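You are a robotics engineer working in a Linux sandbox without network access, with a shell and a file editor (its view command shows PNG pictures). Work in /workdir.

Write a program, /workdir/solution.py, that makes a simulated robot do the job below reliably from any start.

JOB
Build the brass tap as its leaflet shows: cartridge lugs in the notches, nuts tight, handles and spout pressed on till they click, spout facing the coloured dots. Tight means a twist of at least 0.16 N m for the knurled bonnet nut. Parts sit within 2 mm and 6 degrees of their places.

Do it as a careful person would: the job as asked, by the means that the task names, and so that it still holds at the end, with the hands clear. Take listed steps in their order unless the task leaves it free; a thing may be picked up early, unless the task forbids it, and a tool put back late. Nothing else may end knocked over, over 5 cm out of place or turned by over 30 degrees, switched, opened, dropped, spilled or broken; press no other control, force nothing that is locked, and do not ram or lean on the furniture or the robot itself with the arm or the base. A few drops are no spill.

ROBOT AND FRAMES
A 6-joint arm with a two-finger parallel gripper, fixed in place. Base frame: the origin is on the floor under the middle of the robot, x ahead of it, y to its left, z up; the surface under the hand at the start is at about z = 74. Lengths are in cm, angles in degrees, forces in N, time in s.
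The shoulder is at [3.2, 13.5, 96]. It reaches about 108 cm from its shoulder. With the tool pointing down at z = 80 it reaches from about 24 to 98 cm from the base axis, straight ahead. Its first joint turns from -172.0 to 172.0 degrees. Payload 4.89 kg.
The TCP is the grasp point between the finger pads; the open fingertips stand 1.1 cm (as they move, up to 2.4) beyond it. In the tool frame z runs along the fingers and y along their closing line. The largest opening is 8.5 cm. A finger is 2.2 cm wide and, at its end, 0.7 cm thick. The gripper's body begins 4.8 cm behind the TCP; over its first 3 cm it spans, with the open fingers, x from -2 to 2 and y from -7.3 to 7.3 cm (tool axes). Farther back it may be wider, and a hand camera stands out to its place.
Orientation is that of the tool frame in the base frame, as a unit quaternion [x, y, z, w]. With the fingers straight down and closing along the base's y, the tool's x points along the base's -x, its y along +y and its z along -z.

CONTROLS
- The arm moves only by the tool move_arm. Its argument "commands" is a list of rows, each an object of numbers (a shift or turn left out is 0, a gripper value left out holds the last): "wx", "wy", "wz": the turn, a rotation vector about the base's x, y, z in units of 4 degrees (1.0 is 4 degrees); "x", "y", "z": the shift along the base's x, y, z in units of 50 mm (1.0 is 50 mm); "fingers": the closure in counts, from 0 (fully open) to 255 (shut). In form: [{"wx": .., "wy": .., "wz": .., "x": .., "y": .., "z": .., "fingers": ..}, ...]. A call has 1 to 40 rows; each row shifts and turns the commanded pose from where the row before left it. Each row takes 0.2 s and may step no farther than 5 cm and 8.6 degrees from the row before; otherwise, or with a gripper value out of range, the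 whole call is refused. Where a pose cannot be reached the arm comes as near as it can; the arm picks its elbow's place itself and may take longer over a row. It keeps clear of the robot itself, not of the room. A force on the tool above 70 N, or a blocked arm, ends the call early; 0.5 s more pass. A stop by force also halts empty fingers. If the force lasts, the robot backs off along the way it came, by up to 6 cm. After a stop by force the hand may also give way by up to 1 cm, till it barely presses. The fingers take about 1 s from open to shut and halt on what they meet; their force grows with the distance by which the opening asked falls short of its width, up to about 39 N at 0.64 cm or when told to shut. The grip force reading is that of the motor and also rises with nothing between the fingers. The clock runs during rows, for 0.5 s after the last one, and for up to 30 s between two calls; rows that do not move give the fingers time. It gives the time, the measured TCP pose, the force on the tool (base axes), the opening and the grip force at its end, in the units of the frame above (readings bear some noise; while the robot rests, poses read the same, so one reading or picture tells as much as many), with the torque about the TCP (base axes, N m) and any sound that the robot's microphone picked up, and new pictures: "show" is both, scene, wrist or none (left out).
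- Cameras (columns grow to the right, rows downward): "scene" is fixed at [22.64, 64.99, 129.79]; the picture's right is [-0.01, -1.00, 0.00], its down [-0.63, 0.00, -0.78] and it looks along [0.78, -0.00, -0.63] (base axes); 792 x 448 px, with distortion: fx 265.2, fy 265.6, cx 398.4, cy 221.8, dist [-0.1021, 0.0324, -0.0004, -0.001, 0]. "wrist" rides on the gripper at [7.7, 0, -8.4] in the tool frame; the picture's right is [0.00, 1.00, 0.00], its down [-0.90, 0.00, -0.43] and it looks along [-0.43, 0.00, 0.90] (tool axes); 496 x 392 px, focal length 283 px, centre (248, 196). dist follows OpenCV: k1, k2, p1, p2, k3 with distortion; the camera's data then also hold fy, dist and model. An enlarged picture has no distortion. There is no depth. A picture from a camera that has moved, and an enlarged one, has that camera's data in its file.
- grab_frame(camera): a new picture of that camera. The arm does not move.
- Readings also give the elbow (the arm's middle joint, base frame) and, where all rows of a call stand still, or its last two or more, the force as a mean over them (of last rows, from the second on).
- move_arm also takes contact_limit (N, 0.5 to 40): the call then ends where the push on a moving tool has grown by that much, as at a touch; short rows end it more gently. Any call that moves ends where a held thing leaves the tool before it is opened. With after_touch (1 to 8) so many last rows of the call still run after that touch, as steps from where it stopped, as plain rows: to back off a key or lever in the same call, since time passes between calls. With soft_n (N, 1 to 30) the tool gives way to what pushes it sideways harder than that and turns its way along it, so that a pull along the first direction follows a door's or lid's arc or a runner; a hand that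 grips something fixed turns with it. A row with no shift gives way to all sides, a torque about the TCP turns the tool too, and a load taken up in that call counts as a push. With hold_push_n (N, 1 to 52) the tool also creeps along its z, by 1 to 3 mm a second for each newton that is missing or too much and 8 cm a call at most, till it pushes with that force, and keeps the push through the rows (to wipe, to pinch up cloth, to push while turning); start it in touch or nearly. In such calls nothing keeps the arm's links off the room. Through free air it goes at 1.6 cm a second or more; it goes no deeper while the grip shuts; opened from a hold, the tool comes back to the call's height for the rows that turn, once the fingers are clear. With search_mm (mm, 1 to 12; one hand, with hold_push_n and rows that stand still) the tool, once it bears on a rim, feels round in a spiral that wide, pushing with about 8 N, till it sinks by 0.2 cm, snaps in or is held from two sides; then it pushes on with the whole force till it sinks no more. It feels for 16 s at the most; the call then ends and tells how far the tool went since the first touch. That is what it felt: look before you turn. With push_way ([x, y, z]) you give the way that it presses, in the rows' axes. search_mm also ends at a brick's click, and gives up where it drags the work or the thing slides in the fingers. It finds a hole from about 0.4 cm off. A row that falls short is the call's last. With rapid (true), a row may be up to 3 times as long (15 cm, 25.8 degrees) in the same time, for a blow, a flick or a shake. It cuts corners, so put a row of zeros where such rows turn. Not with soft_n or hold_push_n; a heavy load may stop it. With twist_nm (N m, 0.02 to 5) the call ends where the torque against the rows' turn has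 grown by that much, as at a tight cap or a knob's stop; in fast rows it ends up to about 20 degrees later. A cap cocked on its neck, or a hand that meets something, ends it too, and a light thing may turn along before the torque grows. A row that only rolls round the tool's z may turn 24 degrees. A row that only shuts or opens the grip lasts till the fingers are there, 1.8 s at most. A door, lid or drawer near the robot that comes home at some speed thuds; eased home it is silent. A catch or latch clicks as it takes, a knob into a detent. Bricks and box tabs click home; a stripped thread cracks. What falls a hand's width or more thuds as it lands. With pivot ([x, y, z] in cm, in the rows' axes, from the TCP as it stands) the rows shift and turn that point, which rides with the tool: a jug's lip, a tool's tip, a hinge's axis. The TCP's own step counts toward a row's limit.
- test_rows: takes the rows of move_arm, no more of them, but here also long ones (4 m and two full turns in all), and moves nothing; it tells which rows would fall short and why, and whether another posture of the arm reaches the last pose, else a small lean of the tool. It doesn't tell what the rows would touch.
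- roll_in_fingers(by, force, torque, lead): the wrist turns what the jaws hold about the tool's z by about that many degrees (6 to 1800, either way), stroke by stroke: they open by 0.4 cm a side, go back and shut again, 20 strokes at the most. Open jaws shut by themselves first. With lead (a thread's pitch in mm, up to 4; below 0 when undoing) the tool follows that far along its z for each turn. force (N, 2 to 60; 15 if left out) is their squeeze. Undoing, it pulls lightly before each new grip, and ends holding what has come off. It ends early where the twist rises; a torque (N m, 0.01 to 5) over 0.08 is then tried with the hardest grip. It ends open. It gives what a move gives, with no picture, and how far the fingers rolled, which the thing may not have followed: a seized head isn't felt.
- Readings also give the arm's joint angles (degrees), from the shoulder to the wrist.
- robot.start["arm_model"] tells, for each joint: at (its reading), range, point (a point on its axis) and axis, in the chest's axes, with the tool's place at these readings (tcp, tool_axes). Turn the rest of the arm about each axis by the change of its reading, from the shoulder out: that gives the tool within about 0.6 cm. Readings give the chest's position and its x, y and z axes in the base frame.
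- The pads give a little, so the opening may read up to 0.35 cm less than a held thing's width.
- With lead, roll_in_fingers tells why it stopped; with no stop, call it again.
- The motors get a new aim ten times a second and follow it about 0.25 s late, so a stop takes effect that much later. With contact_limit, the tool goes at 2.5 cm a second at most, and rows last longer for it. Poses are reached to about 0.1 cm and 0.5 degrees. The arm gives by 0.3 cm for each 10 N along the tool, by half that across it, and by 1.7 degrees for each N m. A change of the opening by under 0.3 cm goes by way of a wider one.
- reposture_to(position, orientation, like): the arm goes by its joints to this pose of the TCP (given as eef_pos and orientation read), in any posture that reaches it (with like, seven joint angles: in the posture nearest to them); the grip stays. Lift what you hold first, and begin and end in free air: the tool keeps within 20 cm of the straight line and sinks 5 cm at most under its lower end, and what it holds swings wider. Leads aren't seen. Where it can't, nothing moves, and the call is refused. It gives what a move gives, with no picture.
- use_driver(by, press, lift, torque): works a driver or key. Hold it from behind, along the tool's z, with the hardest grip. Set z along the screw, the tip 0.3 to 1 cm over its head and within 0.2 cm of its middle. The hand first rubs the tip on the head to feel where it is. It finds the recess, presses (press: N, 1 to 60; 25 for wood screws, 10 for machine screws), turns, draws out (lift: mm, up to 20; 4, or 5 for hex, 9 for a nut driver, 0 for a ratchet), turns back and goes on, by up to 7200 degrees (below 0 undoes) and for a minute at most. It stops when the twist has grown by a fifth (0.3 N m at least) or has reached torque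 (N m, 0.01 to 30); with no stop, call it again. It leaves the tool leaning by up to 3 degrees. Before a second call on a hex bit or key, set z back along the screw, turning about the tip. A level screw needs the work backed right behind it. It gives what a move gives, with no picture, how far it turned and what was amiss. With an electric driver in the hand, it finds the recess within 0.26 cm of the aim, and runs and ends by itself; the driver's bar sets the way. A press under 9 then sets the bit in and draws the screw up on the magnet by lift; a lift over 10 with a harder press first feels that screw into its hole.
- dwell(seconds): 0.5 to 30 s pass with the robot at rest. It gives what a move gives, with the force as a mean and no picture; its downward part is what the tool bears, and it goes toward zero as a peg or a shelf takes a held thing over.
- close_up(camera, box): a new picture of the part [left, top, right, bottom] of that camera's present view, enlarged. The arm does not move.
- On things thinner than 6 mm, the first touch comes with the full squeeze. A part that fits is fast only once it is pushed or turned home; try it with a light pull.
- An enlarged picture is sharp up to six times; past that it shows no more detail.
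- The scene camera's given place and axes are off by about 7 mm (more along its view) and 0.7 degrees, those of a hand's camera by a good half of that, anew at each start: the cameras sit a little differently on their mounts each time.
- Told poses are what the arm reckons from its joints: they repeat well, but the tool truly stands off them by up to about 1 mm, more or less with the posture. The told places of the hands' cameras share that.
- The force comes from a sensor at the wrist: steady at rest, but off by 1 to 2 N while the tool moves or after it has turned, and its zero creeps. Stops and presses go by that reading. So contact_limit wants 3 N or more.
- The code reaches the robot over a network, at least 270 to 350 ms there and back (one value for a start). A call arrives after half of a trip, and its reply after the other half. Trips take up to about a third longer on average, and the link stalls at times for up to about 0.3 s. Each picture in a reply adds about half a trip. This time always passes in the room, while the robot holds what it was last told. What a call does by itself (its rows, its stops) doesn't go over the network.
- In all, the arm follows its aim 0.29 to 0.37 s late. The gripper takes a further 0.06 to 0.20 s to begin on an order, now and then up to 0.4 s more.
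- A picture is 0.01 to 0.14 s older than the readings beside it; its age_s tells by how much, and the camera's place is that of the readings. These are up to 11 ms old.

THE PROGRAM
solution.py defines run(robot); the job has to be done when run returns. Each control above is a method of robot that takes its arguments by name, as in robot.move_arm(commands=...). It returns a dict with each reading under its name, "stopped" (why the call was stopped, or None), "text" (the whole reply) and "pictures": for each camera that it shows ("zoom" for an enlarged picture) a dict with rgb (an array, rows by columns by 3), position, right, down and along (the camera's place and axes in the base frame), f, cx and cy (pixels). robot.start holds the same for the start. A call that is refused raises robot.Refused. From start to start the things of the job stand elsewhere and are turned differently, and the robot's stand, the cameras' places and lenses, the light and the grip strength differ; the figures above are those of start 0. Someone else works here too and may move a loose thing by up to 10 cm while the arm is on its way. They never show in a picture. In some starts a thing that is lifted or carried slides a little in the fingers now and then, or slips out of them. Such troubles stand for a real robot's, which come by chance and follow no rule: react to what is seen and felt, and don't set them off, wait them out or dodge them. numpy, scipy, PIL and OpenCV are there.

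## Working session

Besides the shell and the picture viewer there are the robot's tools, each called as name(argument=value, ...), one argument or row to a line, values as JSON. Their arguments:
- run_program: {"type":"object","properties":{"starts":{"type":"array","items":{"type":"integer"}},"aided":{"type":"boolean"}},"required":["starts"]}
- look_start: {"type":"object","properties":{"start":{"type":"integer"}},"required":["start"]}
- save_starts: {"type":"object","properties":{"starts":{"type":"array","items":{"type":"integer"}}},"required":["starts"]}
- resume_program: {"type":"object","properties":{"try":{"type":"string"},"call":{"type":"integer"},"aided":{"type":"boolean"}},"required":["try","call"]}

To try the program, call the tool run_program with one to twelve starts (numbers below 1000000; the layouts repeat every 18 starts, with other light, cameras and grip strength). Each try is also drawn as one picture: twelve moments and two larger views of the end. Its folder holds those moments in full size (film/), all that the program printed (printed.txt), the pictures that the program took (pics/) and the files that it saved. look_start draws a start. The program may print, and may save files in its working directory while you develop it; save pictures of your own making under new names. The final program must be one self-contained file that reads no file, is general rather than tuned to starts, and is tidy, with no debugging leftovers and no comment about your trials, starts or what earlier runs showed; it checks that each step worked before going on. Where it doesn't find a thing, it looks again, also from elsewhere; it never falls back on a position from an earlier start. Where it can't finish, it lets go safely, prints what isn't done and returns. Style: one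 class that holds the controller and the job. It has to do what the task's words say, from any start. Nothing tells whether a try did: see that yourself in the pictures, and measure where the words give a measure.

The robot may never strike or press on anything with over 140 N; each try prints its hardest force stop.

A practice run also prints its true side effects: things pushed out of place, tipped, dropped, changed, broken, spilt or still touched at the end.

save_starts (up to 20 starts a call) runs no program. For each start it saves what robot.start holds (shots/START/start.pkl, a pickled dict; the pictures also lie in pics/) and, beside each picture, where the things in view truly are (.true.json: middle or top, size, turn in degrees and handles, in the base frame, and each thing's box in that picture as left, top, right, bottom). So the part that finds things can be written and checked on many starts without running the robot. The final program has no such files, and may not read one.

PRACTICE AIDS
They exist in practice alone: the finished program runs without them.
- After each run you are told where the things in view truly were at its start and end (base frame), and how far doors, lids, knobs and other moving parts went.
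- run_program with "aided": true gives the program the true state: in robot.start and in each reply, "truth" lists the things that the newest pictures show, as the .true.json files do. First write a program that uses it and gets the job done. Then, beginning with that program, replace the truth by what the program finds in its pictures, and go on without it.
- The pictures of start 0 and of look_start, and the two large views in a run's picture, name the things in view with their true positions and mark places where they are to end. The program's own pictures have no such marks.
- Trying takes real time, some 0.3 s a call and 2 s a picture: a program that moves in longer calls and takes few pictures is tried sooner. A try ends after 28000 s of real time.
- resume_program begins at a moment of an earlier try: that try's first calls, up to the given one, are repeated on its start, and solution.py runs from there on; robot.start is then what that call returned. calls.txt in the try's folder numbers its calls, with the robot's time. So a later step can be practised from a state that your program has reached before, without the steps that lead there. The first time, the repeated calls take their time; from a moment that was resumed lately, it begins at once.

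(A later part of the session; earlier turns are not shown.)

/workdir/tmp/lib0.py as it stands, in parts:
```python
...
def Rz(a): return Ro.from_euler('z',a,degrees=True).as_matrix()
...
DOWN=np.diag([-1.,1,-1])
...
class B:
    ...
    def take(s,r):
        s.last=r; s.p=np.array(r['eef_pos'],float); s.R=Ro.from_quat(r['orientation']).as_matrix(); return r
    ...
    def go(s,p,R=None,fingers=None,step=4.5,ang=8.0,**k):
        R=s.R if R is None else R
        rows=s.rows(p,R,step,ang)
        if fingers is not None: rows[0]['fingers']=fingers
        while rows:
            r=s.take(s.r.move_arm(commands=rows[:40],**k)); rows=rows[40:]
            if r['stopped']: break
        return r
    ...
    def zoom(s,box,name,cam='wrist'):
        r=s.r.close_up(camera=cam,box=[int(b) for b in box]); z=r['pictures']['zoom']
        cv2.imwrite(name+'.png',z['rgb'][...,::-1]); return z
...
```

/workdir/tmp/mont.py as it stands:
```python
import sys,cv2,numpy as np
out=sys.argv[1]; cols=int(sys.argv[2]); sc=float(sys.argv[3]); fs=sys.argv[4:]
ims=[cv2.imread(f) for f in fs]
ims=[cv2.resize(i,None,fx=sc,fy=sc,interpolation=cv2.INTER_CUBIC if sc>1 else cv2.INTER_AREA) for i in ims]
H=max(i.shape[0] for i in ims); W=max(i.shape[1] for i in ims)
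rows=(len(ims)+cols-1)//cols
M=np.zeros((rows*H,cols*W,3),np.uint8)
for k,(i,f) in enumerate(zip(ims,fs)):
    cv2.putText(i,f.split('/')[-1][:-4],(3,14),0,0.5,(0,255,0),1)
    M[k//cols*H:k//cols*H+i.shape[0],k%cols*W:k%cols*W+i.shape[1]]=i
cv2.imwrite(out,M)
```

run_program(
  starts=[13],
)

```text
start 13: the program ran to its end; ended at 178 s after 151 calls; force stops 2, the hardest at 81 N; side effects: none; picture: runs/006_start13/film.png
truly, at the start (base frame, cm): red valve cartridge middle [45.1, 24.0, 75.0], turned -92.0 degrees; blue valve cartridge middle [65.4, 45.9, 78.0], turned 66.0 degrees; spout collar middle [67.9, 15.6, 76.2], turned 145.0 degrees; knurled bonnet nut middle [70.2, 33.9, 76.0], turned -12.0 degrees; red tap handle middle [53.7, 35.8, 76.7], turned -10.0 degrees; knurled bonnet nut middle [53.1, 43.8, 76.0], turned -38.0 degrees; blue tap handle middle [80.1, 41.6, 75.5], turned 164.0 degrees; brass spout middle [58.7, -15.5, 77.3], turned 98.0 degrees; tap body middle [56.9, 11.5, 79.7], turned -90.0 degrees; grey parts board middle [62.9, 11.5, 75.2], turned -90.0 degrees; tap leaflet middle [89.9, 13.0, 87.3], turned -88.0 degrees
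truly, at the end (base frame, cm): red valve cartridge middle [45.1, 24.0, 75.0], turned -92.0 degrees; blue valve cartridge middle [65.4, 45.9, 78.0], turned 66.0 degrees; knurled bonnet nut middle [70.2, 33.9, 76.0], turned -12.0 degrees; red tap handle middle [53.7, 35.8, 76.7], turned -10.0 degrees; knurled bonnet nut middle [53.1, 43.8, 76.0], turned -38.0 degrees; blue tap handle middle [80.1, 41.6, 75.5], turned 164.0 degrees; tap body middle [56.9, 11.5, 79.7], turned -90.0 degrees; grey parts board middle [62.9, 11.5, 75.2], turned -90.0 degrees; red napkin middle [61.2, 63.0, 75.5], its own corners [[66.1, 66.8, 74.1], [71.5, 61.6, 74.1], [56.4, 53.1, 74.6], [53.0, 73.2, 74.1]], 35% lying open; tap leaflet middle [89.9, 13.0, 87.3], turned -88.0 degrees
.0, 0.01, 96.0]
chest axes: [[1.0, 0.0, 0.0], [0.0, 1.0, 0.0], [0.0, 0.0, 1.0]]
stops so far: 1, the hardest at 70 N
stopped in row 4: the force on the tool changed by as much as was asked; the commanded pose now lies on the row's line, as far along as the tool got
f60 133.4 [57.12, 28.62, 79.84] [0.004, 1.0, -0.025, 0.003] [-9.3, -20.0, 59.1] [-2.77, 0.3, -0.29] 8.68 26.1 None
  touch 134.9 [57.16, 28.53, 80.41] [0.006, 0.999, -0.041, 0.004] [-6.2, -5.3, 17.5] [-0.76, 0.03, -0.19] 6.84 8.4 stopped in row 3: the force on the tool changed by as much as was asked; the commanded pose now lies on the row's line, as far along as the tool got
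f120 139.4 [57.31, 28.99, 80.09] [0.008, 1.0, -0.024, 0.004] [-0.1, 0.0, 0.7] [0.02, -0.03, -0.02] 4.52 0.0 None
  touch 146.3 [57.05, 28.97, 77.44] [0.004, 1.0, -0.011, 0.004] [-0.6, -0.2, 0.0] [0.05, -0.06, 0.01] 4.52 0.4 stopped in row 30: the force on the tool changed by as much as was asked; the commanded pose now lies on the row's line, as far along as the tool got
f150 150.3 [57.07, 29.03, 78.62] [-0.001, 1.0, 0.001, -0.002] [0.3, 0.4, 0.0] [-0.05, 0.04, 0.02] 3.51 0.1 None
  touch 153.8 [57.1, 29.04, 77.52] [-0.001, 1.0, -0.002, 0.001] [0.0, -0.3, 0.3] [0.04, -0.01, 0.0] 3.51 0.1 stopped in row 13: the force on the tool changed by as much as was asked; the commanded pose now lies on the row's line, as far along as the tool got
f180 157.9 [56.99, 28.96, 78.62] [-0.001, 1.0, -0.003, 0.0] [-0.5, -0.2, -0.8] [0.02, -0.07, 0.0] 2.53 0.1 None
  touch 161.4 [56.98, 28.98, 77.58] [-0.001, 1.0, -0.003, 0.0] [0.8, -0.2, 1.3] [0.02, 0.05, 0.0] 2.53 0.1 stopped in row 14: the force on the tool changed by as much as was asked; the commanded pose now lies on the row's line, as far along as the tool got
f210 165.5 [56.95, 29.0, 78.63] [-0.001, 1.0, 0.001, 0.003] [0.3, 0.0, -0.2] [0.01, 0.02, -0.02] 1.52 0.0 None
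  touch 168.7 [56.97, 28.99, 77.63] [-0.001, 1.0, 0.001, 0.003] [0.4, 0.5, 0.5] [-0.08, 0.05, 0.02] 1.52 0.0 stopped in row 12: the force on the tool changed by as much as was asked; the commanded pose now lies on the row's line, as far along as the tool got
f255 172.8 [57.04, 28.95, 78.65] [-0.001, 1.0, -0.002, 0.001] [0.0, -0.2, 0.3] [0.03, -0.01, 0.0] 0.0 21.1 None
  touch 176.4 [57.05, 28.95, 77.6] [-0.001, 1.0, -0.002, 0.001] [0.2, -0.6, 0.5] [0.08, 0.04, 0.01] 0.0 21.0 stopped in row 14: the force on the tool changed by as much as was asked; the commanded pose now lies on the row's line, as far along as the tool got
```

```bash
cd /workdir; cat runs/006*/printed.txt
```

```text
['stopped', 'text', 'time_s', 'eef_pos', 'orientation', 'ft_force', 'torque', 'width', 'grasp_force', 'joint angles', 'elbow', "joints allow a turn about the tool's z of", 'chest position', 'chest axes', 'pictures']
servo 3.0 [57.0, 11.53, 94.99] [0.001, 1.0, 0.003, 0.0] [-0.9, -0.9, 0.0] [0.14, -0.15, 0.01] 8.51 0.0 None
servo 4.1 [57.08, 11.47, 95.02] [-0.004, 1.0, 0.0, -0.002] [-1.0, -0.7, 0.1] [0.08, -0.14, 0.02] 8.51 0.2 None
servo 5.3 [56.91, 11.45, 95.03] [0.001, 1.0, 0.0, -0.002] [-0.8, -0.4, 0.3] [0.05, -0.12, 0.01] 8.51 0.1 None
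servo 6.4 [57.02, 11.54, 95.0] [0.001, 1.0, 0.0, 0.004] [-0.4, -1.4, -0.8] [0.18, -0.06, -0.01] 8.51 0.1 None
x+.02 7.6 [57.02, 11.54, 95.0] [0.001, 1.0, 0.0, 0.004] [-0.3, -1.4, -0.7] [0.19, -0.05, 0.0] 8.51 0.0 None
x+.02 8.7 [57.02, 11.54, 95.01] [0.001, 1.0, 0.0, 0.004] [-0.2, -1.1, -0.5] [0.14, -0.03, -0.01] 8.51 0.1 None
x+.02 9.9 [57.16, 11.53, 95.0] [0.001, 1.0, 0.0, 0.004] [-0.5, -0.9, -0.7] [0.1, -0.06, 0.0] 8.51 0.1 None
x+.02 11.0 [57.15, 11.53, 95.01] [0.001, 1.0, 0.0, 0.004] [-0.8, -0.6, -0.7] [0.08, -0.1, 0.01] 8.51 0.1 None
x+.02 12.2 [57.15, 11.53, 95.01] [0.001, 1.0, 0.0, 0.004] [-0.7, -0.8, 0.1] [0.11, -0.09, 0.0] 8.51 0.0 None
x+.02 13.3 [57.15, 11.53, 95.01] [0.001, 1.0, 0.0, 0.004] [-0.5, -0.7, -0.4] [0.08, -0.06, 0.01] 8.51 0.1 None
x-.02 14.5 [57.16, 11.53, 95.01] [0.001, 1.0, 0.0, 0.004] [-0.7, -1.1, -0.7] [0.15, -0.09, 0.01] 8.51 0.2 None
x-.02 15.6 [57.16, 11.53, 95.01] [0.001, 1.0, 0.0, 0.004] [-0.7, -0.7, -0.5] [0.1, -0.09, 0.01] 8.51 0.0 None
x-.02 16.8 [57.16, 11.53, 95.01] [0.001, 1.0, 0.0, 0.004] [-0.2, -0.3, -0.7] [0.04, -0.03, 0.01] 8.51 0.0 None
x-.02 17.9 [57.16, 11.53, 95.01] [0.001, 1.0, 0.0, 0.004] [-0.7, -0.1, -0.4] [0.02, -0.09, 0.01] 8.51 0.1 None
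x-.02 19.1 [57.01, 11.52, 95.0] [0.001, 1.0, 0.0, 0.004] [-0.8, -0.1, -0.2] [0.0, -0.12, 0.01] 8.51 0.1 None
x-.02 20.2 [57.01, 11.52, 95.0] [0.001, 1.0, 0.0, 0.004] [-0.8, -0.2, -0.3] [0.02, -0.13, 0.01] 8.51 0.1 None
dwell 21.5 [57.01, 11.52, 95.0] [0.001, 1.0, 0.0, 0.004] [-1.0, -0.2, -0.4] [0.04, -0.15, 0.01] 8.51 0.1 None
dwell 22.8 [57.01, 11.52, 95.0] [0.001, 1.0, 0.0, 0.004] [-0.9, -0.3, -0.4] [0.06, -0.13, 0.02] 8.51 0.0 None
dwell 24.1 [57.01, 11.52, 95.0] [0.001, 1.0, 0.0, 0.004] [-1.0, 0.4, -0.2] [-0.04, -0.14, 0.02] 8.51 0.1 None
view 28.2 [59.34, 11.54, 92.13] [0.001, 0.975, -0.001, -0.223] [-0.9, -0.8, 0.6] [0.07, -0.19, -0.06] 8.51 0.0 None
view 34.5 [54.25, 11.51, 92.49] [0.0, 1.0, 0.0, 0.001] [-0.8, -0.6, 0.5] [0.09, -0.12, 0.01] 8.51 0.1 None
view 40.5 [48.72, 11.45, 94.65] [0.0, 0.992, 0.001, 0.128] [-0.1, 0.0, -0.5] [0.02, 0.03, 0.03] 8.51 0.1 None
view 47.8 [55.17, 10.05, 92.48] [-0.501, 0.866, -0.002, 0.001] [-0.7, -0.9, -1.2] [0.15, -0.14, -0.04] 8.51 0.0 None
view 55.0 [56.87, 9.99, 92.44] [0.867, -0.498, 0.0, 0.001] [-1.1, -1.7, -1.3] [0.26, -0.18, -0.08] 8.51 0.0 None
view 61.8 [53.87, 12.25, 92.37] [0.97, -0.172, 0.171, 0.031] [-0.4, -2.3, -2.0] [0.32, -0.16, 0.03] 8.51 0.1 None
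view 69.2 [55.98, 14.84, 94.07] [-0.688, 0.691, -0.156, -0.156] [-0.6, -1.9, -0.6] [0.22, -0.1, -0.01] 8.51 0.1 None
view 78.7 [55.03, 12.99, 92.47] [0.5, 0.866, 0.0, 0.0] [-0.1, 0.5, 0.7] [-0.09, 0.02, 0.05] 8.51 0.1 None
view 85.2 [55.97, 8.18, 94.07] [0.689, 0.691, 0.154, -0.157] [-0.9, 0.7, 0.8] [-0.2, -0.17, 0.0] 8.51 0.0 None
view 92.0 [56.88, 12.95, 92.43] [0.866, 0.5, 0.0, -0.004] [0.3, 1.4, 2.1] [-0.2, 0.09, 0.1] 8.51 0.1 None
view 98.8 [53.91, 10.76, 92.37] [0.97, 0.171, 0.171, -0.029] [-1.1, 1.7, 0.8] [-0.28, -0.08, 0.01] 8.51 0.0 None
view 108.8 [53.1, 11.53, 104.19] [0.002, 0.996, -0.002, -0.086] [-1.3, -1.0, -0.8] [0.13, -0.18, -0.01] 8.51 0.0 None
['stopped', 'text', '5.94 times; it has an f, cx and cy of its own', 'pictures'] 5.94 times; it has an f, cx and cy of its own
f0 127.7 [57.07, 28.91, 80.17] [0.001, 1.0, -0.004, -0.004] [-0.5, 0.2, 3.3] [-0.14, 0.03, -0.02] 8.57 0.2 None
  touch 129.3 [57.07, 28.87, 80.17] [0.001, 1.0, -0.004, -0.004] [-0.6, 1.2, 1.9] [-0.11, -0.11, -0.02] 8.57 0.2 stopped in row 4: the force on the tool changed by as much as was asked; the commanded pose now lies on the row's line, as far along as the tool got
time_s: 129.3
eef_pos: [57.07, 28.87, 80.17]
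orientation: [0.001, 1.0, -0.004, -0.004]
ft_force: [-0.6, 1.2, 1.9]
torque: [-0.11, -0.11, -0.02]
width: 8.57
grasp_force: 0.2
joint angles: [16.4, 29.1, 0.0, 107.9, 136.5, 90.4, 16.6]
elbow: [25.57, 6.5, 133.1]
joints allow a turn about the tool's z of: [150.0, -190.0]
chest position: [-0.0, 0.01, 96.0]
chest axes: [[1.0, 0.0, 0.0], [0.0, 1.0, 0.0], [0.0, 0.0, 1.0]]
stops so far: 1, the hardest at 70 N
stopped in row 4: the force on the tool changed by as much as was asked; the commanded pose now lies on the row's line, as far along as the tool got
f60 133.4 [57.12, 28.62, 79.84] [0.004, 1.0, -0.025, 0.003] [-9.3, -20.0, 59.1] [-2.77, 0.3, -0.29] 8.68 26.1 None
  touch 134.9 [57.16, 28.53, 80.41] [0.006, 0.999, -0.041, 0.004] [-6.2, -5.3, 17.5] [-0.76, 0.03, -0.19] 6.84 8.4 stopped in row 3: the force on the tool changed by as much as was asked; the commanded pose now lies on the row's line, as far along as the tool got
f120 139.4 [57.31, 28.99, 80.09] [0.008, 1.0, -0.024, 0.004] [-0.1, 0.0, 0.7] [0.02, -0.03, -0.02] 4.52 0.0 None
  touch 146.3 [57.05, 28.97, 77.44] [0.004, 1.0, -0.011, 0.004] [-0.6, -0.2, 0.0] [0.05, -0.06, 0.01] 4.52 0.4 stopped in row 30: the force on the tool changed by as much as was asked; the commanded pose now lies on the row's line, as far along as the tool got
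f150 150.3 [57.07, 29.03, 78.62] [-0.001, 1.0, 0.001, -0.002] [0.3, 0.4, 0.0] [-0.05, 0.04, 0.02] 3.51 0.1 None
  touch 153.8 [57.1, 29.04, 77.52] [-0.001, 1.0, -0.002, 0.001] [0.0, -0.3, 0.3] [0.04, -0.01, 0.0] 3.51 0.1 stopped in row 13: the force on the tool changed by as much as was asked; the commanded pose now lies on the row's line, as far along as the tool got
f180 157.9 [56.99, 28.96, 78.62] [-0.001, 1.0, -0.003, 0.0] [-0.5, -0.2, -0.8] [0.02, -0.07, 0.0] 2.53 0.1 None
  touch 161.4 [56.98, 28.98, 77.58] [-0.001, 1.0, -0.003, 0.0] [0.8, -0.2, 1.3] [0.02, 0.05, 0.0] 2.53 0.1 stopped in row 14: the force on the tool changed by as much as was asked; the commanded pose now lies on the row's line, as far along as the tool got
f210 165.5 [56.95, 29.0, 78.63] [-0.001, 1.0, 0.001, 0.003] [0.3, 0.0, -0.2] [0.01, 0.02, -0.02] 1.52 0.0 None
  touch 168.7 [56.97, 28.99, 77.63] [-0.001, 1.0, 0.001, 0.003] [0.4, 0.5, 0.5] [-0.08, 0.05, 0.02] 1.52 0.0 stopped in row 12: the force on the tool changed by as much as was asked; the commanded pose now lies on the row's line, as far along as the tool got
f255 172.8 [57.04, 28.95, 78.65] [-0.001, 1.0, -0.002, 0.001] [0.0, -0.2, 0.3] [0.03, -0.01, 0.0] 0.0 21.1 None
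  touch 176.4 [57.05, 28.95, 77.6] [-0.001, 1.0, -0.002, 0.001] [0.2, -0.6, 0.5] [0.08, 0.04, 0.01] 0.0 21.0 stopped in row 14: the force on the tool changed by as much as was asked; the commanded pose now lies on the row's line, as far along as the tool got
```

```bash
cd /workdir; cat tmp/lib0.py > solution.py; cat >> solution.py <<'E'
def run(robot):
    b=B(robot)
    b.go([57,11.5,97],DOWN)
    def seq(key,step,n):
        out=[]
        for s in [step]*n+[-step]*n:
            b.take(robot.move_arm(commands=[{key:s}]))
            w=Ro.from_matrix(b.R@DOWN.T).as_rotvec(degrees=True)
            out.append(np.r_[b.p,w])
        out=np.array(out); i='x y z wx wy wz'.split().index(key)
        print(key,step,np.round(out[:,i],2).tolist(),'others ptp',np.round(np.ptp(out,axis=0),2))
    seq('x',0.006,16); seq('y',0.006,16); seq('z',0.006,12); seq('wz',0.04,12); seq('wx',0.04,12)
    S=robot.start['pictures']['scene']
    for yaw in (45,135):
        R=Rz(yaw+2)@DOWN
        b.go([66,38,98],R)
        q=b.p+[0,0,13]-S['position']; X=np.array([q@S['right'],q@S['down'],q@S['along']]); u,v=S['cx']+S['f']*X[0]/X[2],S['cy']+S['f']*X[1]/X[2]
        z=b.zoom([max(0,u-200),max(0,v-120),u+200,v+120],f'grip{yaw}','scene')
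        pickle.dump((b.p,b.R,z),open(f'grip{yaw}.pkl','wb'))
E
```

```text
(no output)
```

run_program(
  starts=[13],
)

```text
start 13: the program ran to its end; ended at 165 s after 141 calls; force stops 0; side effects: none; picture: runs/007_start13/film.png
truly, at the start (base frame, cm): red valve cartridge middle [45.1, 24.0, 75.0], turned -92.0 degrees; blue valve cartridge middle [65.4, 45.9, 78.0], turned 66.0 degrees; spout collar middle [67.9, 15.6, 76.2], turned 145.0 degrees; knurled bonnet nut middle [70.2, 33.9, 76.0], turned -12.0 degrees; red tap handle middle [53.7, 35.8, 76.7], turned -10.0 degrees; knurled bonnet nut middle [53.1, 43.8, 76.0], turned -38.0 degrees; blue tap handle middle [80.1, 41.6, 75.5], turned 164.0 degrees; brass spout middle [58.7, -15.5, 77.3], turned 98.0 degrees; tap body middle [56.9, 11.5, 79.7], turned -90.0 degrees; grey parts board middle [62.9, 11.5, 75.2], turned -90.0 degrees; tap leaflet middle [89.9, 13.0, 87.3], turned -88.0 degrees
truly, at the end (base frame, cm): red valve cartridge middle [45.1, 24.0, 75.0], turned -92.0 degrees; blue valve cartridge middle [65.4, 45.9, 78.0], turned 66.0 degrees; spout collar middle [67.9, 15.6, 76.2], turned 145.0 degrees; knurled bonnet nut middle [70.2, 33.9, 76.0], turned -12.0 degrees; red tap handle middle [53.7, 35.8, 76.7], turned -10.0 degrees; knurled bonnet nut middle [53.1, 43.8, 76.0], turned -38.0 degrees; blue tap handle middle [80.1, 41.6, 75.5], turned 164.0 degrees; brass spout middle [58.7, -15.5, 77.3], turned 98.0 degrees; red napkin middle [61.2, 63.0, 75.5], its own corners [[66.1, 66.8, 74.1], [71.5, 61.6, 74.1], [56.4, 53.1, 74.6], [53.0, 73.2, 74.1]], 35% lying open; tap body middle [56.9, 11.5, 79.7], turned -90.0 degrees; grey parts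 board middle [62.9, 11.5, 75.2], turned -90.0 degrees; tap leaflet middle [89.9, 13.0, 87.3], turned -88.0 degrees
x 0.006 [56.94, 57.11, 57.1, 57.1, 57.1, 57.1, 57.25, 57.24, 57.24, 57.24, 57.24, 57.39, 57.4, 57.4, 57.4, 57.45, 57.45, 57.39, 57.39, 57.39, 57.39, 57.25, 57.25, 57.25, 57.25, 57.1, 57.12, 57.12, 57.12, 56.98, 56.99, 56.99] others ptp [0.51 0.07 0.03 0.   0.11 0.  ]
y 0.006 [11.5, 11.5, 11.66, 11.65, 11.65, 11.65, 11.65, 11.79, 11.78, 11.78, 11.78, 11.78, 11.95, 11.94, 11.94, 11.94, 11.94, 11.94, 11.94, 11.94, 11.82, 11.83, 11.83, 11.83, 11.68, 11.69, 11.69, 11.54, 11.57, 11.57, 11.57, 11.46] others ptp [0.04 0.49 0.03 0.   0.   0.  ]
z 0.006 [97.01, 97.1, 97.09, 97.1, 97.1, 97.22, 97.22, 97.22, 97.33, 97.33, 97.33, 97.4, 97.3, 97.31, 97.3, 97.23, 97.23, 97.22, 97.22, 97.09, 97.1, 97.09, 97.01, 97.01] others ptp [0.02 0.03 0.39 0.   0.11 0.  ]
wz 0.04 [-0.11, 0.46, 0.46, 0.46, 0.92, 0.92, 0.92, 1.38, 1.38, 1.38, 1.95, 1.95, 1.95, 1.95, 1.26, 1.38, 1.38, 0.8, 0.92, 0.92, 0.34, 0.34, 0.34, -0.23] others ptp [0.   0.01 0.01 0.   0.   2.18]
wx 0.04 [-0.11, 0.34, 0.57, 0.57, 0.57, 0.57, 1.03, 1.26, 1.26, 1.26, 1.72, 2.06, 1.95, 1.72, 1.26, 1.26, 1.26, 1.26, 1.03, 0.57, 0.57, 0.57, 0.23, -0.11] others ptp [0.07 0.09 0.02 2.18 0.57 0.  ]
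```

```bash
cd /workdir; python3 tmp/mont.py tmp/a.png 2 1 runs/007*/grip*.png
```

```text
(no output)
```

View /workdir/tmp/a.png

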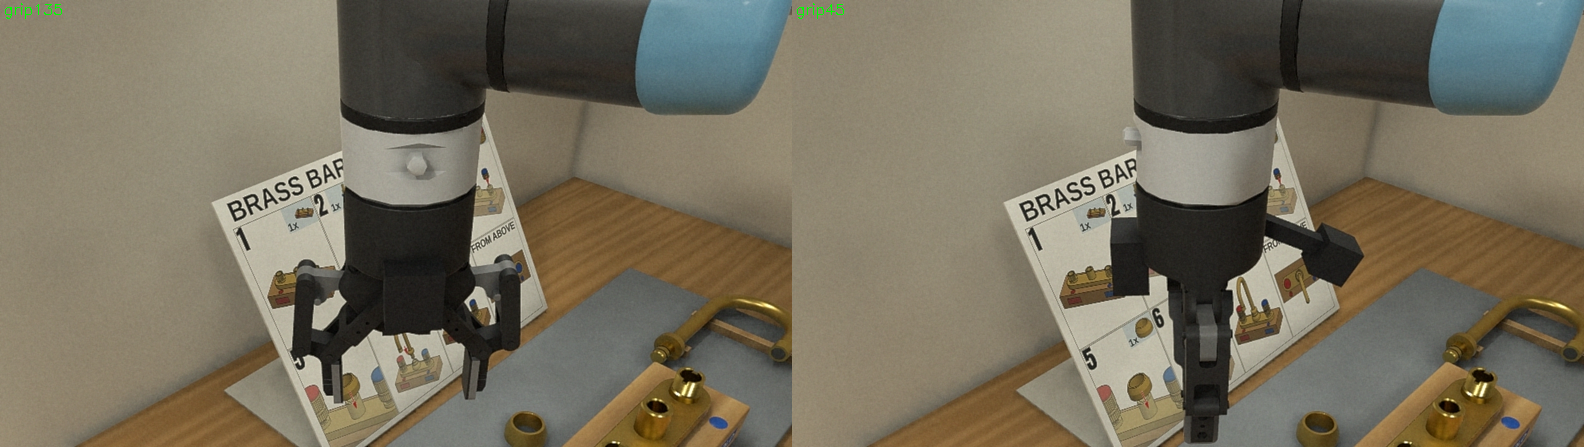

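```bash
cd /workdir; cat tmp/lib0.py > solution.py; cat >> solution.py <<'E'
def run(robot):
    b=B(robot)
    cp,cR=b.p.copy(),b.R.copy()
    rng=np.random.default_rng(0)
    def to(p,R,n):
        nonlocal cp,cR
        d=p-cp; w=Ro.from_matrix(R@cR.T).as_rotvec(degrees=True)
        b.take(robot.move_arm(commands=[dict(x=d[0]/n/5,y=d[1]/n/5,z=d[2]/n/5,wx=w[0]/n/4,wy=w[1]/n/4,wz=w[2]/n/4) for i in range(n)]))
        cp,cR=p,R
        print(n,round(np.linalg.norm(d),2),np.round(b.p-cp,2),np.round(Ro.from_matrix(b.R@cR.T).as_rotvec(degrees=True),2))
    to(np.array([57,11.5,97]),DOWN,6)
    for s in (0.4,0.8,1.5,3):
        for i in range(4):
            to(cp+[rng.normal()*0.08,rng.normal()*0.08,s*(-1)**(i+1)],Ro.from_rotvec(rng.normal(size=3)*0.3,degrees=True).as_matrix()@DOWN,1)
    for i in range(5):
        to(np.array([57,11.5,100])+rng.normal(size=3)*[8,12,1],Rz(rng.normal()*30)@DOWN,14)
        b.take(robot.dwell(seconds=1)); print('   ',np.round(b.p-cp,2),np.round(Ro.from_matrix(b.R@cR.T).as_rotvec(degrees=True),2))
        to(cp+[0,0,-1],cR,1)
E
cat > tmp/v.py <<'E'
import pickle,cv2,numpy as np,glob
P=pickle.load(open(glob.glob('runs/006*/cal.pkl')[0],'rb'))
print(len(P))
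ims=[cv2.putText(cv2.resize(p[-1]['rgb'],None,fx=.4,fy=.4,interpolation=cv2.INTER_AREA),f'{p[0]} {p[1]} {p[2]}',(2,12),0,.4,(0,255,0)) for p in P][:40]
while len(ims)%8: ims.append(ims[0]*0)
cv2.imwrite('tmp/a.png',np.vstack([np.hstack(ims[i:i+8]) for i in range(0,len(ims),8)])[...,::-1])
E
python3 tmp/v.py
```

```text
60
```

run_program(
  starts=[13],
)

```text
start 13: the program ran to its end; ended at 54 s after 32 calls; force stops 0; side effects: none; picture: runs/008_start13/film.png
truly, at the start (base frame, cm): red valve cartridge middle [45.1, 24.0, 75.0], turned -92.0 degrees; blue valve cartridge middle [65.4, 45.9, 78.0], turned 66.0 degrees; spout collar middle [67.9, 15.6, 76.2], turned 145.0 degrees; knurled bonnet nut middle [70.2, 33.9, 76.0], turned -12.0 degrees; red tap handle middle [53.7, 35.8, 76.7], turned -10.0 degrees; knurled bonnet nut middle [53.1, 43.8, 76.0], turned -38.0 degrees; blue tap handle middle [80.1, 41.6, 75.5], turned 164.0 degrees; brass spout middle [58.7, -15.5, 77.3], turned 98.0 degrees; tap body middle [56.9, 11.5, 79.7], turned -90.0 degrees; grey parts board middle [62.9, 11.5, 75.2], turned -90.0 degrees; tap leaflet middle [89.9, 13.0, 87.3], turned -88.0 degrees
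truly, at the end (base frame, cm): red valve cartridge middle [45.1, 24.0, 75.0], turned -92.0 degrees; blue valve cartridge middle [65.4, 45.9, 78.0], turned 66.0 degrees; spout collar middle [67.9, 15.6, 76.2], turned 145.0 degrees; knurled bonnet nut middle [70.2, 33.9, 76.0], turned -12.0 degrees; red tap handle middle [53.7, 35.8, 76.7], turned -10.0 degrees; knurled bonnet nut middle [53.1, 43.8, 76.0], turned -38.0 degrees; blue tap handle middle [80.1, 41.6, 75.5], turned 164.0 degrees; brass spout middle [58.7, -15.5, 77.3], turned 98.0 degrees; tap body middle [56.9, 11.5, 79.7], turned -90.0 degrees; grey parts board middle [62.9, 11.5, 75.2], turned -90.0 degrees; tap leaflet middle [89.9, 13.0, 87.3], turned -88.0 degrees
6 14.15 [-0.06 -0.01 -0.03] [-0.11 -0.11 -0.11]
1 0.4 [-0.03 -0.01 -0.05] [0.15 0.2  0.05]
1 0.41 [-0.02 -0.03 -0.02] [ 0.06 -0.25 -0.19]
1 0.4 [-0.05  0.04 -0.03] [-0.1   0.07 -0.09]
1 0.41 [-0.03 -0.   -0.04] [ 0.1  -0.12  0.03]
1 0.81 [-0.04  0.03 -0.06] [ 0.2  -0.1   0.07]
1 0.8 [ 0.01 -0.02  0.  ] [0.28 0.02 0.28]
1 0.8 [-0.05 -0.02 -0.03] [ 0.05 -0.16  0.39]
1 0.8 [-0.04  0.01 -0.06] [ 0.04 -0.35 -0.1 ]
1 1.51 [ 0.02 -0.06  0.01] [ 0.05  0.11 -0.31]
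1 1.5 [-0.02 -0.08 -0.01] [ 0.1  -0.08 -0.05]
1 1.5 [-0.02 -0.03  0.03] [ 0.23 -0.08  0.04]
1 1.5 [-0.04  0.   -0.03] [ 0.25  0.01 -0.03]
1 3.0 [ 0.02 -0.03 -0.02] [-0.18  0.03  0.13]
1 3.0 [-0.1   0.02 -0.02] [ 0.06 -0.07 -0.26]
1 3.0 [-0.05 -0.02 -0.04] [-0.07 -0.04  0.03]
1 3.0 [-0.07  0.02  0.  ] [ 0.06 -0.13 -0.03]
14 8.48 [-0.12 -0.03  0.03] [0.14 0.08 0.1 ]
    [-0.12 -0.02  0.03] [ 0.11 -0.03  0.1 ]
1 1.0 [-0.07 -0.03  0.04] [0.14 0.08 0.1 ]
14 19.27 [-0.17 -0.06  0.01] [0.11 0.04 0.06]
    [-0.14 -0.08  0.01] [ 0.22  0.08 -0.05]
1 1.0 [-0.14 -0.08  0.01] [ 0.07  0.15 -0.05]
14 13.38 [-0.09 -0.02  0.02] [0.01 0.26 0.16]
    [-0.09 -0.06  0.01] [0.16 0.2  0.16]
1 1.0 [-0.1  -0.02  0.04] [0.16 0.2  0.16]
14 29.25 [-0.13 -0.09 -0.01] [0.19 0.17 0.02]
    [-0.16 -0.06  0.  ] [-0.03  0.11  0.16]
1 1.0 [-0.15 -0.07  0.06] [-0.03  0.11  0.16]
14 5.11 [-0.12 -0.04  0.06] [0.  0.  0.1]
    [-0.13 -0.04  0.06] [0.  0.  0.1]
1 1.0 [-0.11 -0.05  0.03] [0.  0.  0.1]
```

View /workdir/tmp/a.png

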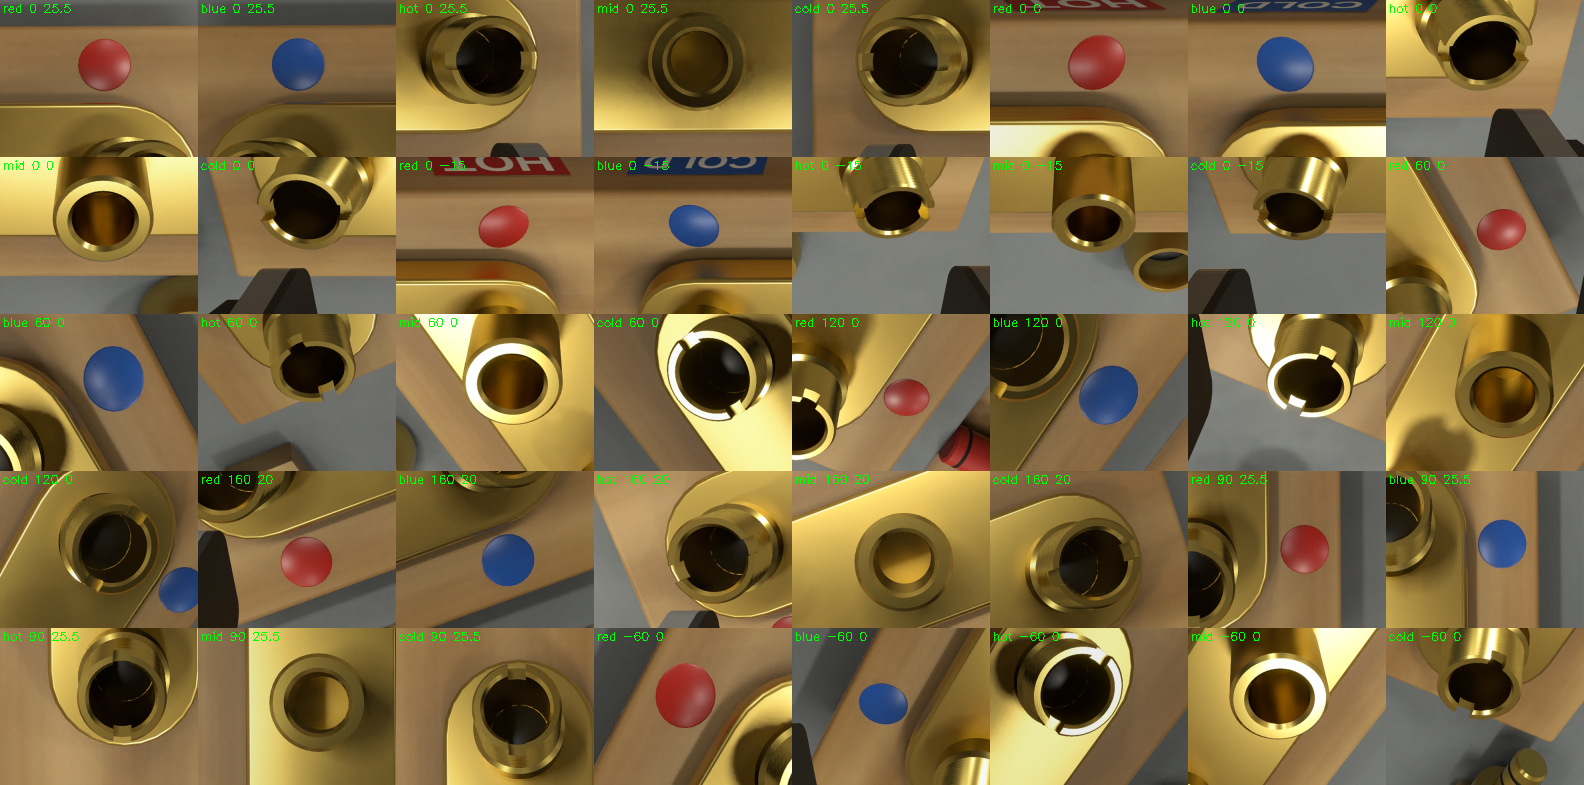

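```bash
cd /workdir; cat > tmp/cal.py <<'E'
import pickle,cv2,numpy as np,glob
from scipy.optimize import least_squares
from scipy.spatial.transform import Rotation as Ro
P=pickle.load(open(glob.glob('runs/006*/cal.pkl')[0],'rb'))
def dot(z,name):
    im=cv2.GaussianBlur(z['rgb'].astype(np.float32),(0,0),1)+2
    L=np.log(im)
    s=(L[...,0]-2*L[...,1]+L[...,2]) if name=='red' else (L[...,2]-L[...,0])
    m=(s>(0.25 if name=='red' else 0.1)).astype(np.uint8)
    m=cv2.morphologyEx(m,cv2.MORPH_OPEN,np.ones((5,5)))
    cs,_=cv2.findContours(m,cv2.RETR_EXTERNAL,cv2.CHAIN_APPROX_NONE)
    cs=[c for c in cs if cv2.contourArea(c)>2000]
    c=min(cs,key=lambda c:np.linalg.norm(c[:,0].mean(0)-[248,196]))
    e=cv2.fitEllipse(c); return np.array(e[0]),e[1],cv2.contourArea(c)/(np.pi/4*e[1][0]*e[1][1])
obs=[]
for name,yaw,tilt,p,q,j,z in P:
    if name in('red','blue'):
        c,ax,fill=dot(z,name); obs.append((name,c,z,ax,fill,yaw,tilt))
        C=np.stack([z['right'],z['down'],z['along']],1); R=Ro.from_quat(q).as_matrix()
        if name=='red': print(yaw,tilt,np.round(R.T@(z['position']-p),3),np.round((R.T@C).ravel(),3),round(fill,3))
def cam(z,x):
    C=np.stack([z['right'],z['down'],z['along']],1)
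    return z['position']+C@x[:3],C@Ro.from_rotvec(x[3:6],degrees=True).as_matrix()
def res(x,usef=0):
    out=[]
    for name,c,z,*_ in obs:
        o,C=cam(z,x); X=((x[6:9] if name=='red' else x[9:12])-o)@C
        out+=list((X[:2]/X[2]*(1+usef*x[12])-(c+.5*1-[z['cx'],z['cy']])/z['f'])*X[2])
    return np.r_[out,x[12]*1e-3]
for usef in (0,1):
    s=least_squares(res,np.r_[np.zeros(6),53.2,19.1,79.3,53.2,3.9,79.3,0],args=(usef,))
    print(np.round(s.x,3),'rms',s.fun.std())
    print(np.round(np.sqrt(np.diag(np.linalg.inv(s.jac.T@s.jac)))*s.fun.std(),3))
    if not usef:
        x=s.x; print(np.round(s.fun[:-1].reshape(-1,4),3))
for name,c,z,ax,*_ in obs[:2]:
    o,C=cam(z,x); X=((x[6:9] if name=='red' else x[9:12])-o)@C; print(np.array(ax)/z['f']*X[2])
np.save('tmp/cal13.npy',x)
E
python3 tmp/cal.py
```

```text
0 25.5 [ 7.746  0.049 -8.409] [-0.    -0.903 -0.43   1.    -0.001  0.001 -0.001 -0.43   0.903] 1.0
0 0 [ 7.723  0.08  -8.425] [-0.001 -0.902 -0.431  1.    -0.001 -0.001  0.    -0.431  0.902] 1.0
0 -15 [ 7.714  0.075 -8.465] [-0.001 -0.903 -0.429  1.     0.    -0.002  0.002 -0.429  0.903] 1.0
60 0 [ 7.703  0.114 -8.389] [-0.002 -0.901 -0.433  1.    -0.002 -0.001  0.    -0.433  0.901] 1.0
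120 0 [ 7.591  0.015 -8.452] [-0.002 -0.903 -0.429  1.    -0.002  0.    -0.001 -0.429  0.903] 1.0
160 20 [ 7.62  -0.055 -8.485] [-0.001 -0.903 -0.43   1.    -0.002  0.001 -0.002 -0.43   0.903] 1.0
90 25.5 [ 7.616  0.036 -8.488] [-0.    -0.903 -0.43   1.    -0.001  0.001 -0.002 -0.43   0.903] 1.0
-60 0 [ 7.765 -0.009 -8.43 ] [-0.001 -0.902 -0.431  1.    -0.001 -0.    -0.    -0.431  0.902] 1.0
-90 25.5 [ 7.724 -0.056 -8.41 ] [-0.002 -0.903 -0.43   1.    -0.002  0.    -0.001 -0.43   0.903] 1.0
-120 0 [ 7.757 -0.06  -8.379] [-0.002 -0.902 -0.432  1.    -0.002  0.    -0.001 -0.432  0.902] 1.0
-160 20 [ 7.667 -0.101 -8.471] [-0.001 -0.903 -0.43   1.    -0.002  0.002 -0.003 -0.43   0.903] 1.0
0 10 [ 7.736  0.056 -8.409] [-0.001 -0.904 -0.428  1.    -0.001 -0.001  0.    -0.428  0.904] 1.0
[-1.8000e-01  3.3000e-02  5.4400e-01  5.5000e-02  8.3000e-02  3.1000e-01
  5.2781e+01  1.9005e+01  7.9656e+01  5.2735e+01  4.0130e+00  7.9675e+01
  0.0000e+00] rms 0.011109132674597715
[ 0.017  0.02   0.067  0.043  0.037  0.175  0.025  0.023  0.013  0.025
  0.024  0.013 11.109]
[[-0.002  0.013 -0.011  0.002]
 [ 0.005 -0.006 -0.007 -0.01 ]
 [-0.001 -0.019 -0.009 -0.006]
 [ 0.005  0.004  0.017  0.006]
 [ 0.017  0.     0.017  0.001]
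 [ 0.008 -0.006 -0.013 -0.016]
 [-0.016 -0.017 -0.019 -0.003]
 [ 0.011  0.014 -0.002  0.01 ]
 [ 0.002 -0.027  0.006  0.002]
 [-0.     0.007 -0.01  -0.001]
 [-0.007  0.02  -0.014  0.004]
 [ 0.015  0.015  0.011  0.011]]
[-1.8000e-01  3.4000e-02  5.4300e-01  5.6000e-02  8.3000e-02  3.0900e-01
  5.2777e+01  1.9014e+01  7.9656e+01  5.2731e+01  4.0040e+00  7.9675e+01
 -1.0000e-03] rms 0.01110186924839351
[0.017 0.02  0.067 0.044 0.038 0.174 0.03  0.045 0.013 0.03  0.045 0.013
 0.005]
[1.76957355 1.78062769]
[1.76984315 1.77700001]
```

```bash
cd /workdir; cat > tmp/cal2.py <<'E'
import pickle,cv2,numpy as np,glob
from scipy.spatial.transform import Rotation as Ro
P=pickle.load(open(glob.glob('runs/006*/cal.pkl')[0],'rb'))
A=[];y=[]
for name,yaw,tilt,p,q,j,z in P:
    if name=='red':
        R=Ro.from_quat(q).as_matrix(); A.append(np.hstack([R,np.eye(3)])); y.append(z['position']-p)
A=np.vstack(A);y=np.hstack(y); x=np.linalg.lstsq(A,y,rcond=None)[0]; print(x.round(3),(A@x-y).std())
for s in range(18):
    S=pickle.load(open(f'shots/{s}/start.pkl','rb')); z=S['pictures']['wrist']; R=Ro.from_quat(S['orientation']).as_matrix()
    C=np.stack([z['right'],z['down'],z['along']],1)
    print(s,np.round(R.T@(z['position']-S['eef_pos']),2),np.round((R.T@C).ravel(),3),z['f'],z['cx'],z['cy'],z['rgb'].shape,[k for k in z if k in('dist','fy')],S['pictures']['scene']['f'])
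E
python3 tmp/cal2.py
```

```text
[ 7.691 -0.    -8.451 -0.052  0.069 -0.018] 0.02152947875673061
0 [ 7.67 -0.07 -8.42] [-0.001 -0.902 -0.431  1.    -0.001 -0.    -0.    -0.431  0.902] 283.1 248.0 196.0 (392, 496, 3) [] 265.2
1 [ 7.59  0.05 -8.39] [ 0.001 -0.903 -0.429  1.     0.001 -0.     0.    -0.429  0.903] 283.1 248.0 196.0 (392, 496, 3) [] 403.8
2 [ 7.59 -0.02 -8.41] [ 0.    -0.902 -0.432  1.     0.001 -0.001  0.001 -0.432  0.902] 283.1 248.0 196.0 (392, 496, 3) [] 337.8
3 [ 7.84  0.08 -8.4 ] [ 0.002 -0.902 -0.431  1.     0.001  0.001 -0.001 -0.431  0.902] 283.1 248.0 196.0 (392, 496, 3) [] 265.2
4 [ 7.76  0.07 -8.43] [-0.001 -0.903 -0.43   1.    -0.001 -0.001  0.001 -0.43   0.903] 283.1 248.0 196.0 (392, 496, 3) [] 357.1
5 [ 7.72  0.07 -8.43] [ 0.    -0.904 -0.429  1.    -0.     0.001 -0.001 -0.429  0.904] 283.1 248.0 196.0 (392, 496, 3) [] 377.1
6 [ 7.77 -0.08 -8.43] [-0.001 -0.902 -0.432  1.    -0.001 -0.    -0.    -0.432  0.902] 283.1 248.0 196.0 (392, 496, 3) [] 319.5
7 [ 7.62 -0.06 -8.44] [-0.001 -0.902 -0.432  1.     0.    -0.002  0.002 -0.432  0.902] 283.1 248.0 196.0 (392, 496, 3) [] 320.8
8 [ 7.7  -0.06 -8.43] [-0.    -0.903 -0.429  1.    -0.001  0.001 -0.001 -0.429  0.903] 283.1 248.0 196.0 (392, 496, 3) [] 300.7
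9 [ 7.59 -0.03 -8.43] [-0.001 -0.903 -0.429  1.    -0.001  0.    -0.001 -0.429  0.903] 283.1 248.0 196.0 (392, 496, 3) [] 323.5
10 [ 7.77 -0.02 -8.42] [-0.001 -0.903 -0.43   1.    -0.001  0.    -0.001 -0.43   0.903] 283.1 248.0 196.0 (392, 496, 3) [] 305.4
11 [ 7.73 -0.12 -8.44] [ 0.001 -0.903 -0.43   1.     0.     0.002 -0.002 -0.43   0.902] 283.1 248.0 196.0 (392, 496, 3) [] 299.8
12 [ 7.6   0.06 -8.41] [ 0.001 -0.903 -0.43   1.     0.001  0.001 -0.    -0.43   0.903] 283.1 248.0 196.0 (392, 496, 3) [] 328.5
13 [ 7.74  0.08 -8.41] [-0.001 -0.903 -0.43   1.    -0.001 -0.001  0.    -0.43   0.903] 283.1 248.0 196.0 (392, 496, 3) [] 380.7
14 [ 7.7  -0.09 -8.45] [-0.    -0.903 -0.431  1.     0.001 -0.001  0.001 -0.431  0.903] 283.1 248.0 196.0 (392, 496, 3) [] 306.5
15 [ 7.62 -0.04 -8.4 ] [-0.001 -0.902 -0.432  1.    -0.001  0.    -0.    -0.432  0.902] 283.1 248.0 196.0 (392, 496, 3) [] 285.5
16 [ 7.76 -0.02 -8.44] [ 0.    -0.903 -0.43   1.     0.     0.     0.    -0.43   0.903] 283.1 248.0 196.0 (392, 496, 3) [] 405.1
17 [ 7.66  0.1  -8.44] [-0.001 -0.904 -0.428  1.    -0.001  0.    -0.001 -0.428  0.904] 283.1 248.0 196.0 (392, 496, 3) [] 280.7
```

```bash
cd /workdir
cat > tmp/rect.py <<'E'
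import pickle,cv2,numpy as np,glob,json
from scipy.spatial.transform import Rotation as Ro
x=np.load('tmp/cal13.npy')
fs=sorted(glob.glob('runs/005*/pics/*zoom.json'))
def load(i):
    z=json.load(open(fs[i])); im=cv2.imread(fs[i][:-4]+'png')
    C=np.stack([z['right'],z['down'],z['along']],1)
    return im,z['position']+C@x[:3],C@Ro.from_rotvec(x[3:6],degrees=True).as_matrix(),z['f'],np.array([z['cx'],z['cy']])-.5
def rect(i,c,eu,ev,hu,hv,ppc,tick=0.5):
    im,o,C,f,cc=load(i)
    U,V=np.meshgrid(np.arange(-hu*ppc,hu*ppc)/ppc,np.arange(-hv*ppc,hv*ppc)/ppc)
    P=np.array(c)+U[...,None]*eu+V[...,None]*ev; X=(P-o)@C; uv=(X[...,:2]/X[...,2:]*f+cc).astype(np.float32)
    out=cv2.remap(im,uv[...,0],uv[...,1],cv2.INTER_CUBIC)
    for a in np.arange(-30,30,tick):
        for b in np.arange(-30,30,tick):
            cv2.circle(out,(int(round((a+hu)*ppc)),int(round((b+hv)*ppc))),1,(255,255,0) if a%1==0 and b%1==0 else (0,255,0),-1)
    cv2.drawMarker(out,(int(hu*ppc),int(hv*ppc)),(255,0,255),cv2.MARKER_CROSS,12)
    return out
if __name__=='__main__':
    X,Y=np.array([1.,0,0]),np.array([0,1.,0])
    a=rect(5,[45.1,24,75],Y,X,2,3.2,100); b=rect(12,[63.5,-7,77.3],Y,X,4.5,3.2,100); c=rect(0,[57.4,19,84.3],Y,X,2,1.6,100); d=rect(1,[57.4,11.5,84.3],Y,X,2,1.6,100)
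    e=rect(11,[58.5,-15.5,77.3],Y,X,12.5,8,34,1); g=rect(2,[56.9,11.5,79.66],Y,X,12.5,8,34,1)
    cv2.imwrite('tmp/a.png',np.vstack([np.hstack([a,b,np.vstack([c,d])]),np.hstack([e,g])]))
E
python3 tmp/rect.py
```

```text
(no output)
```

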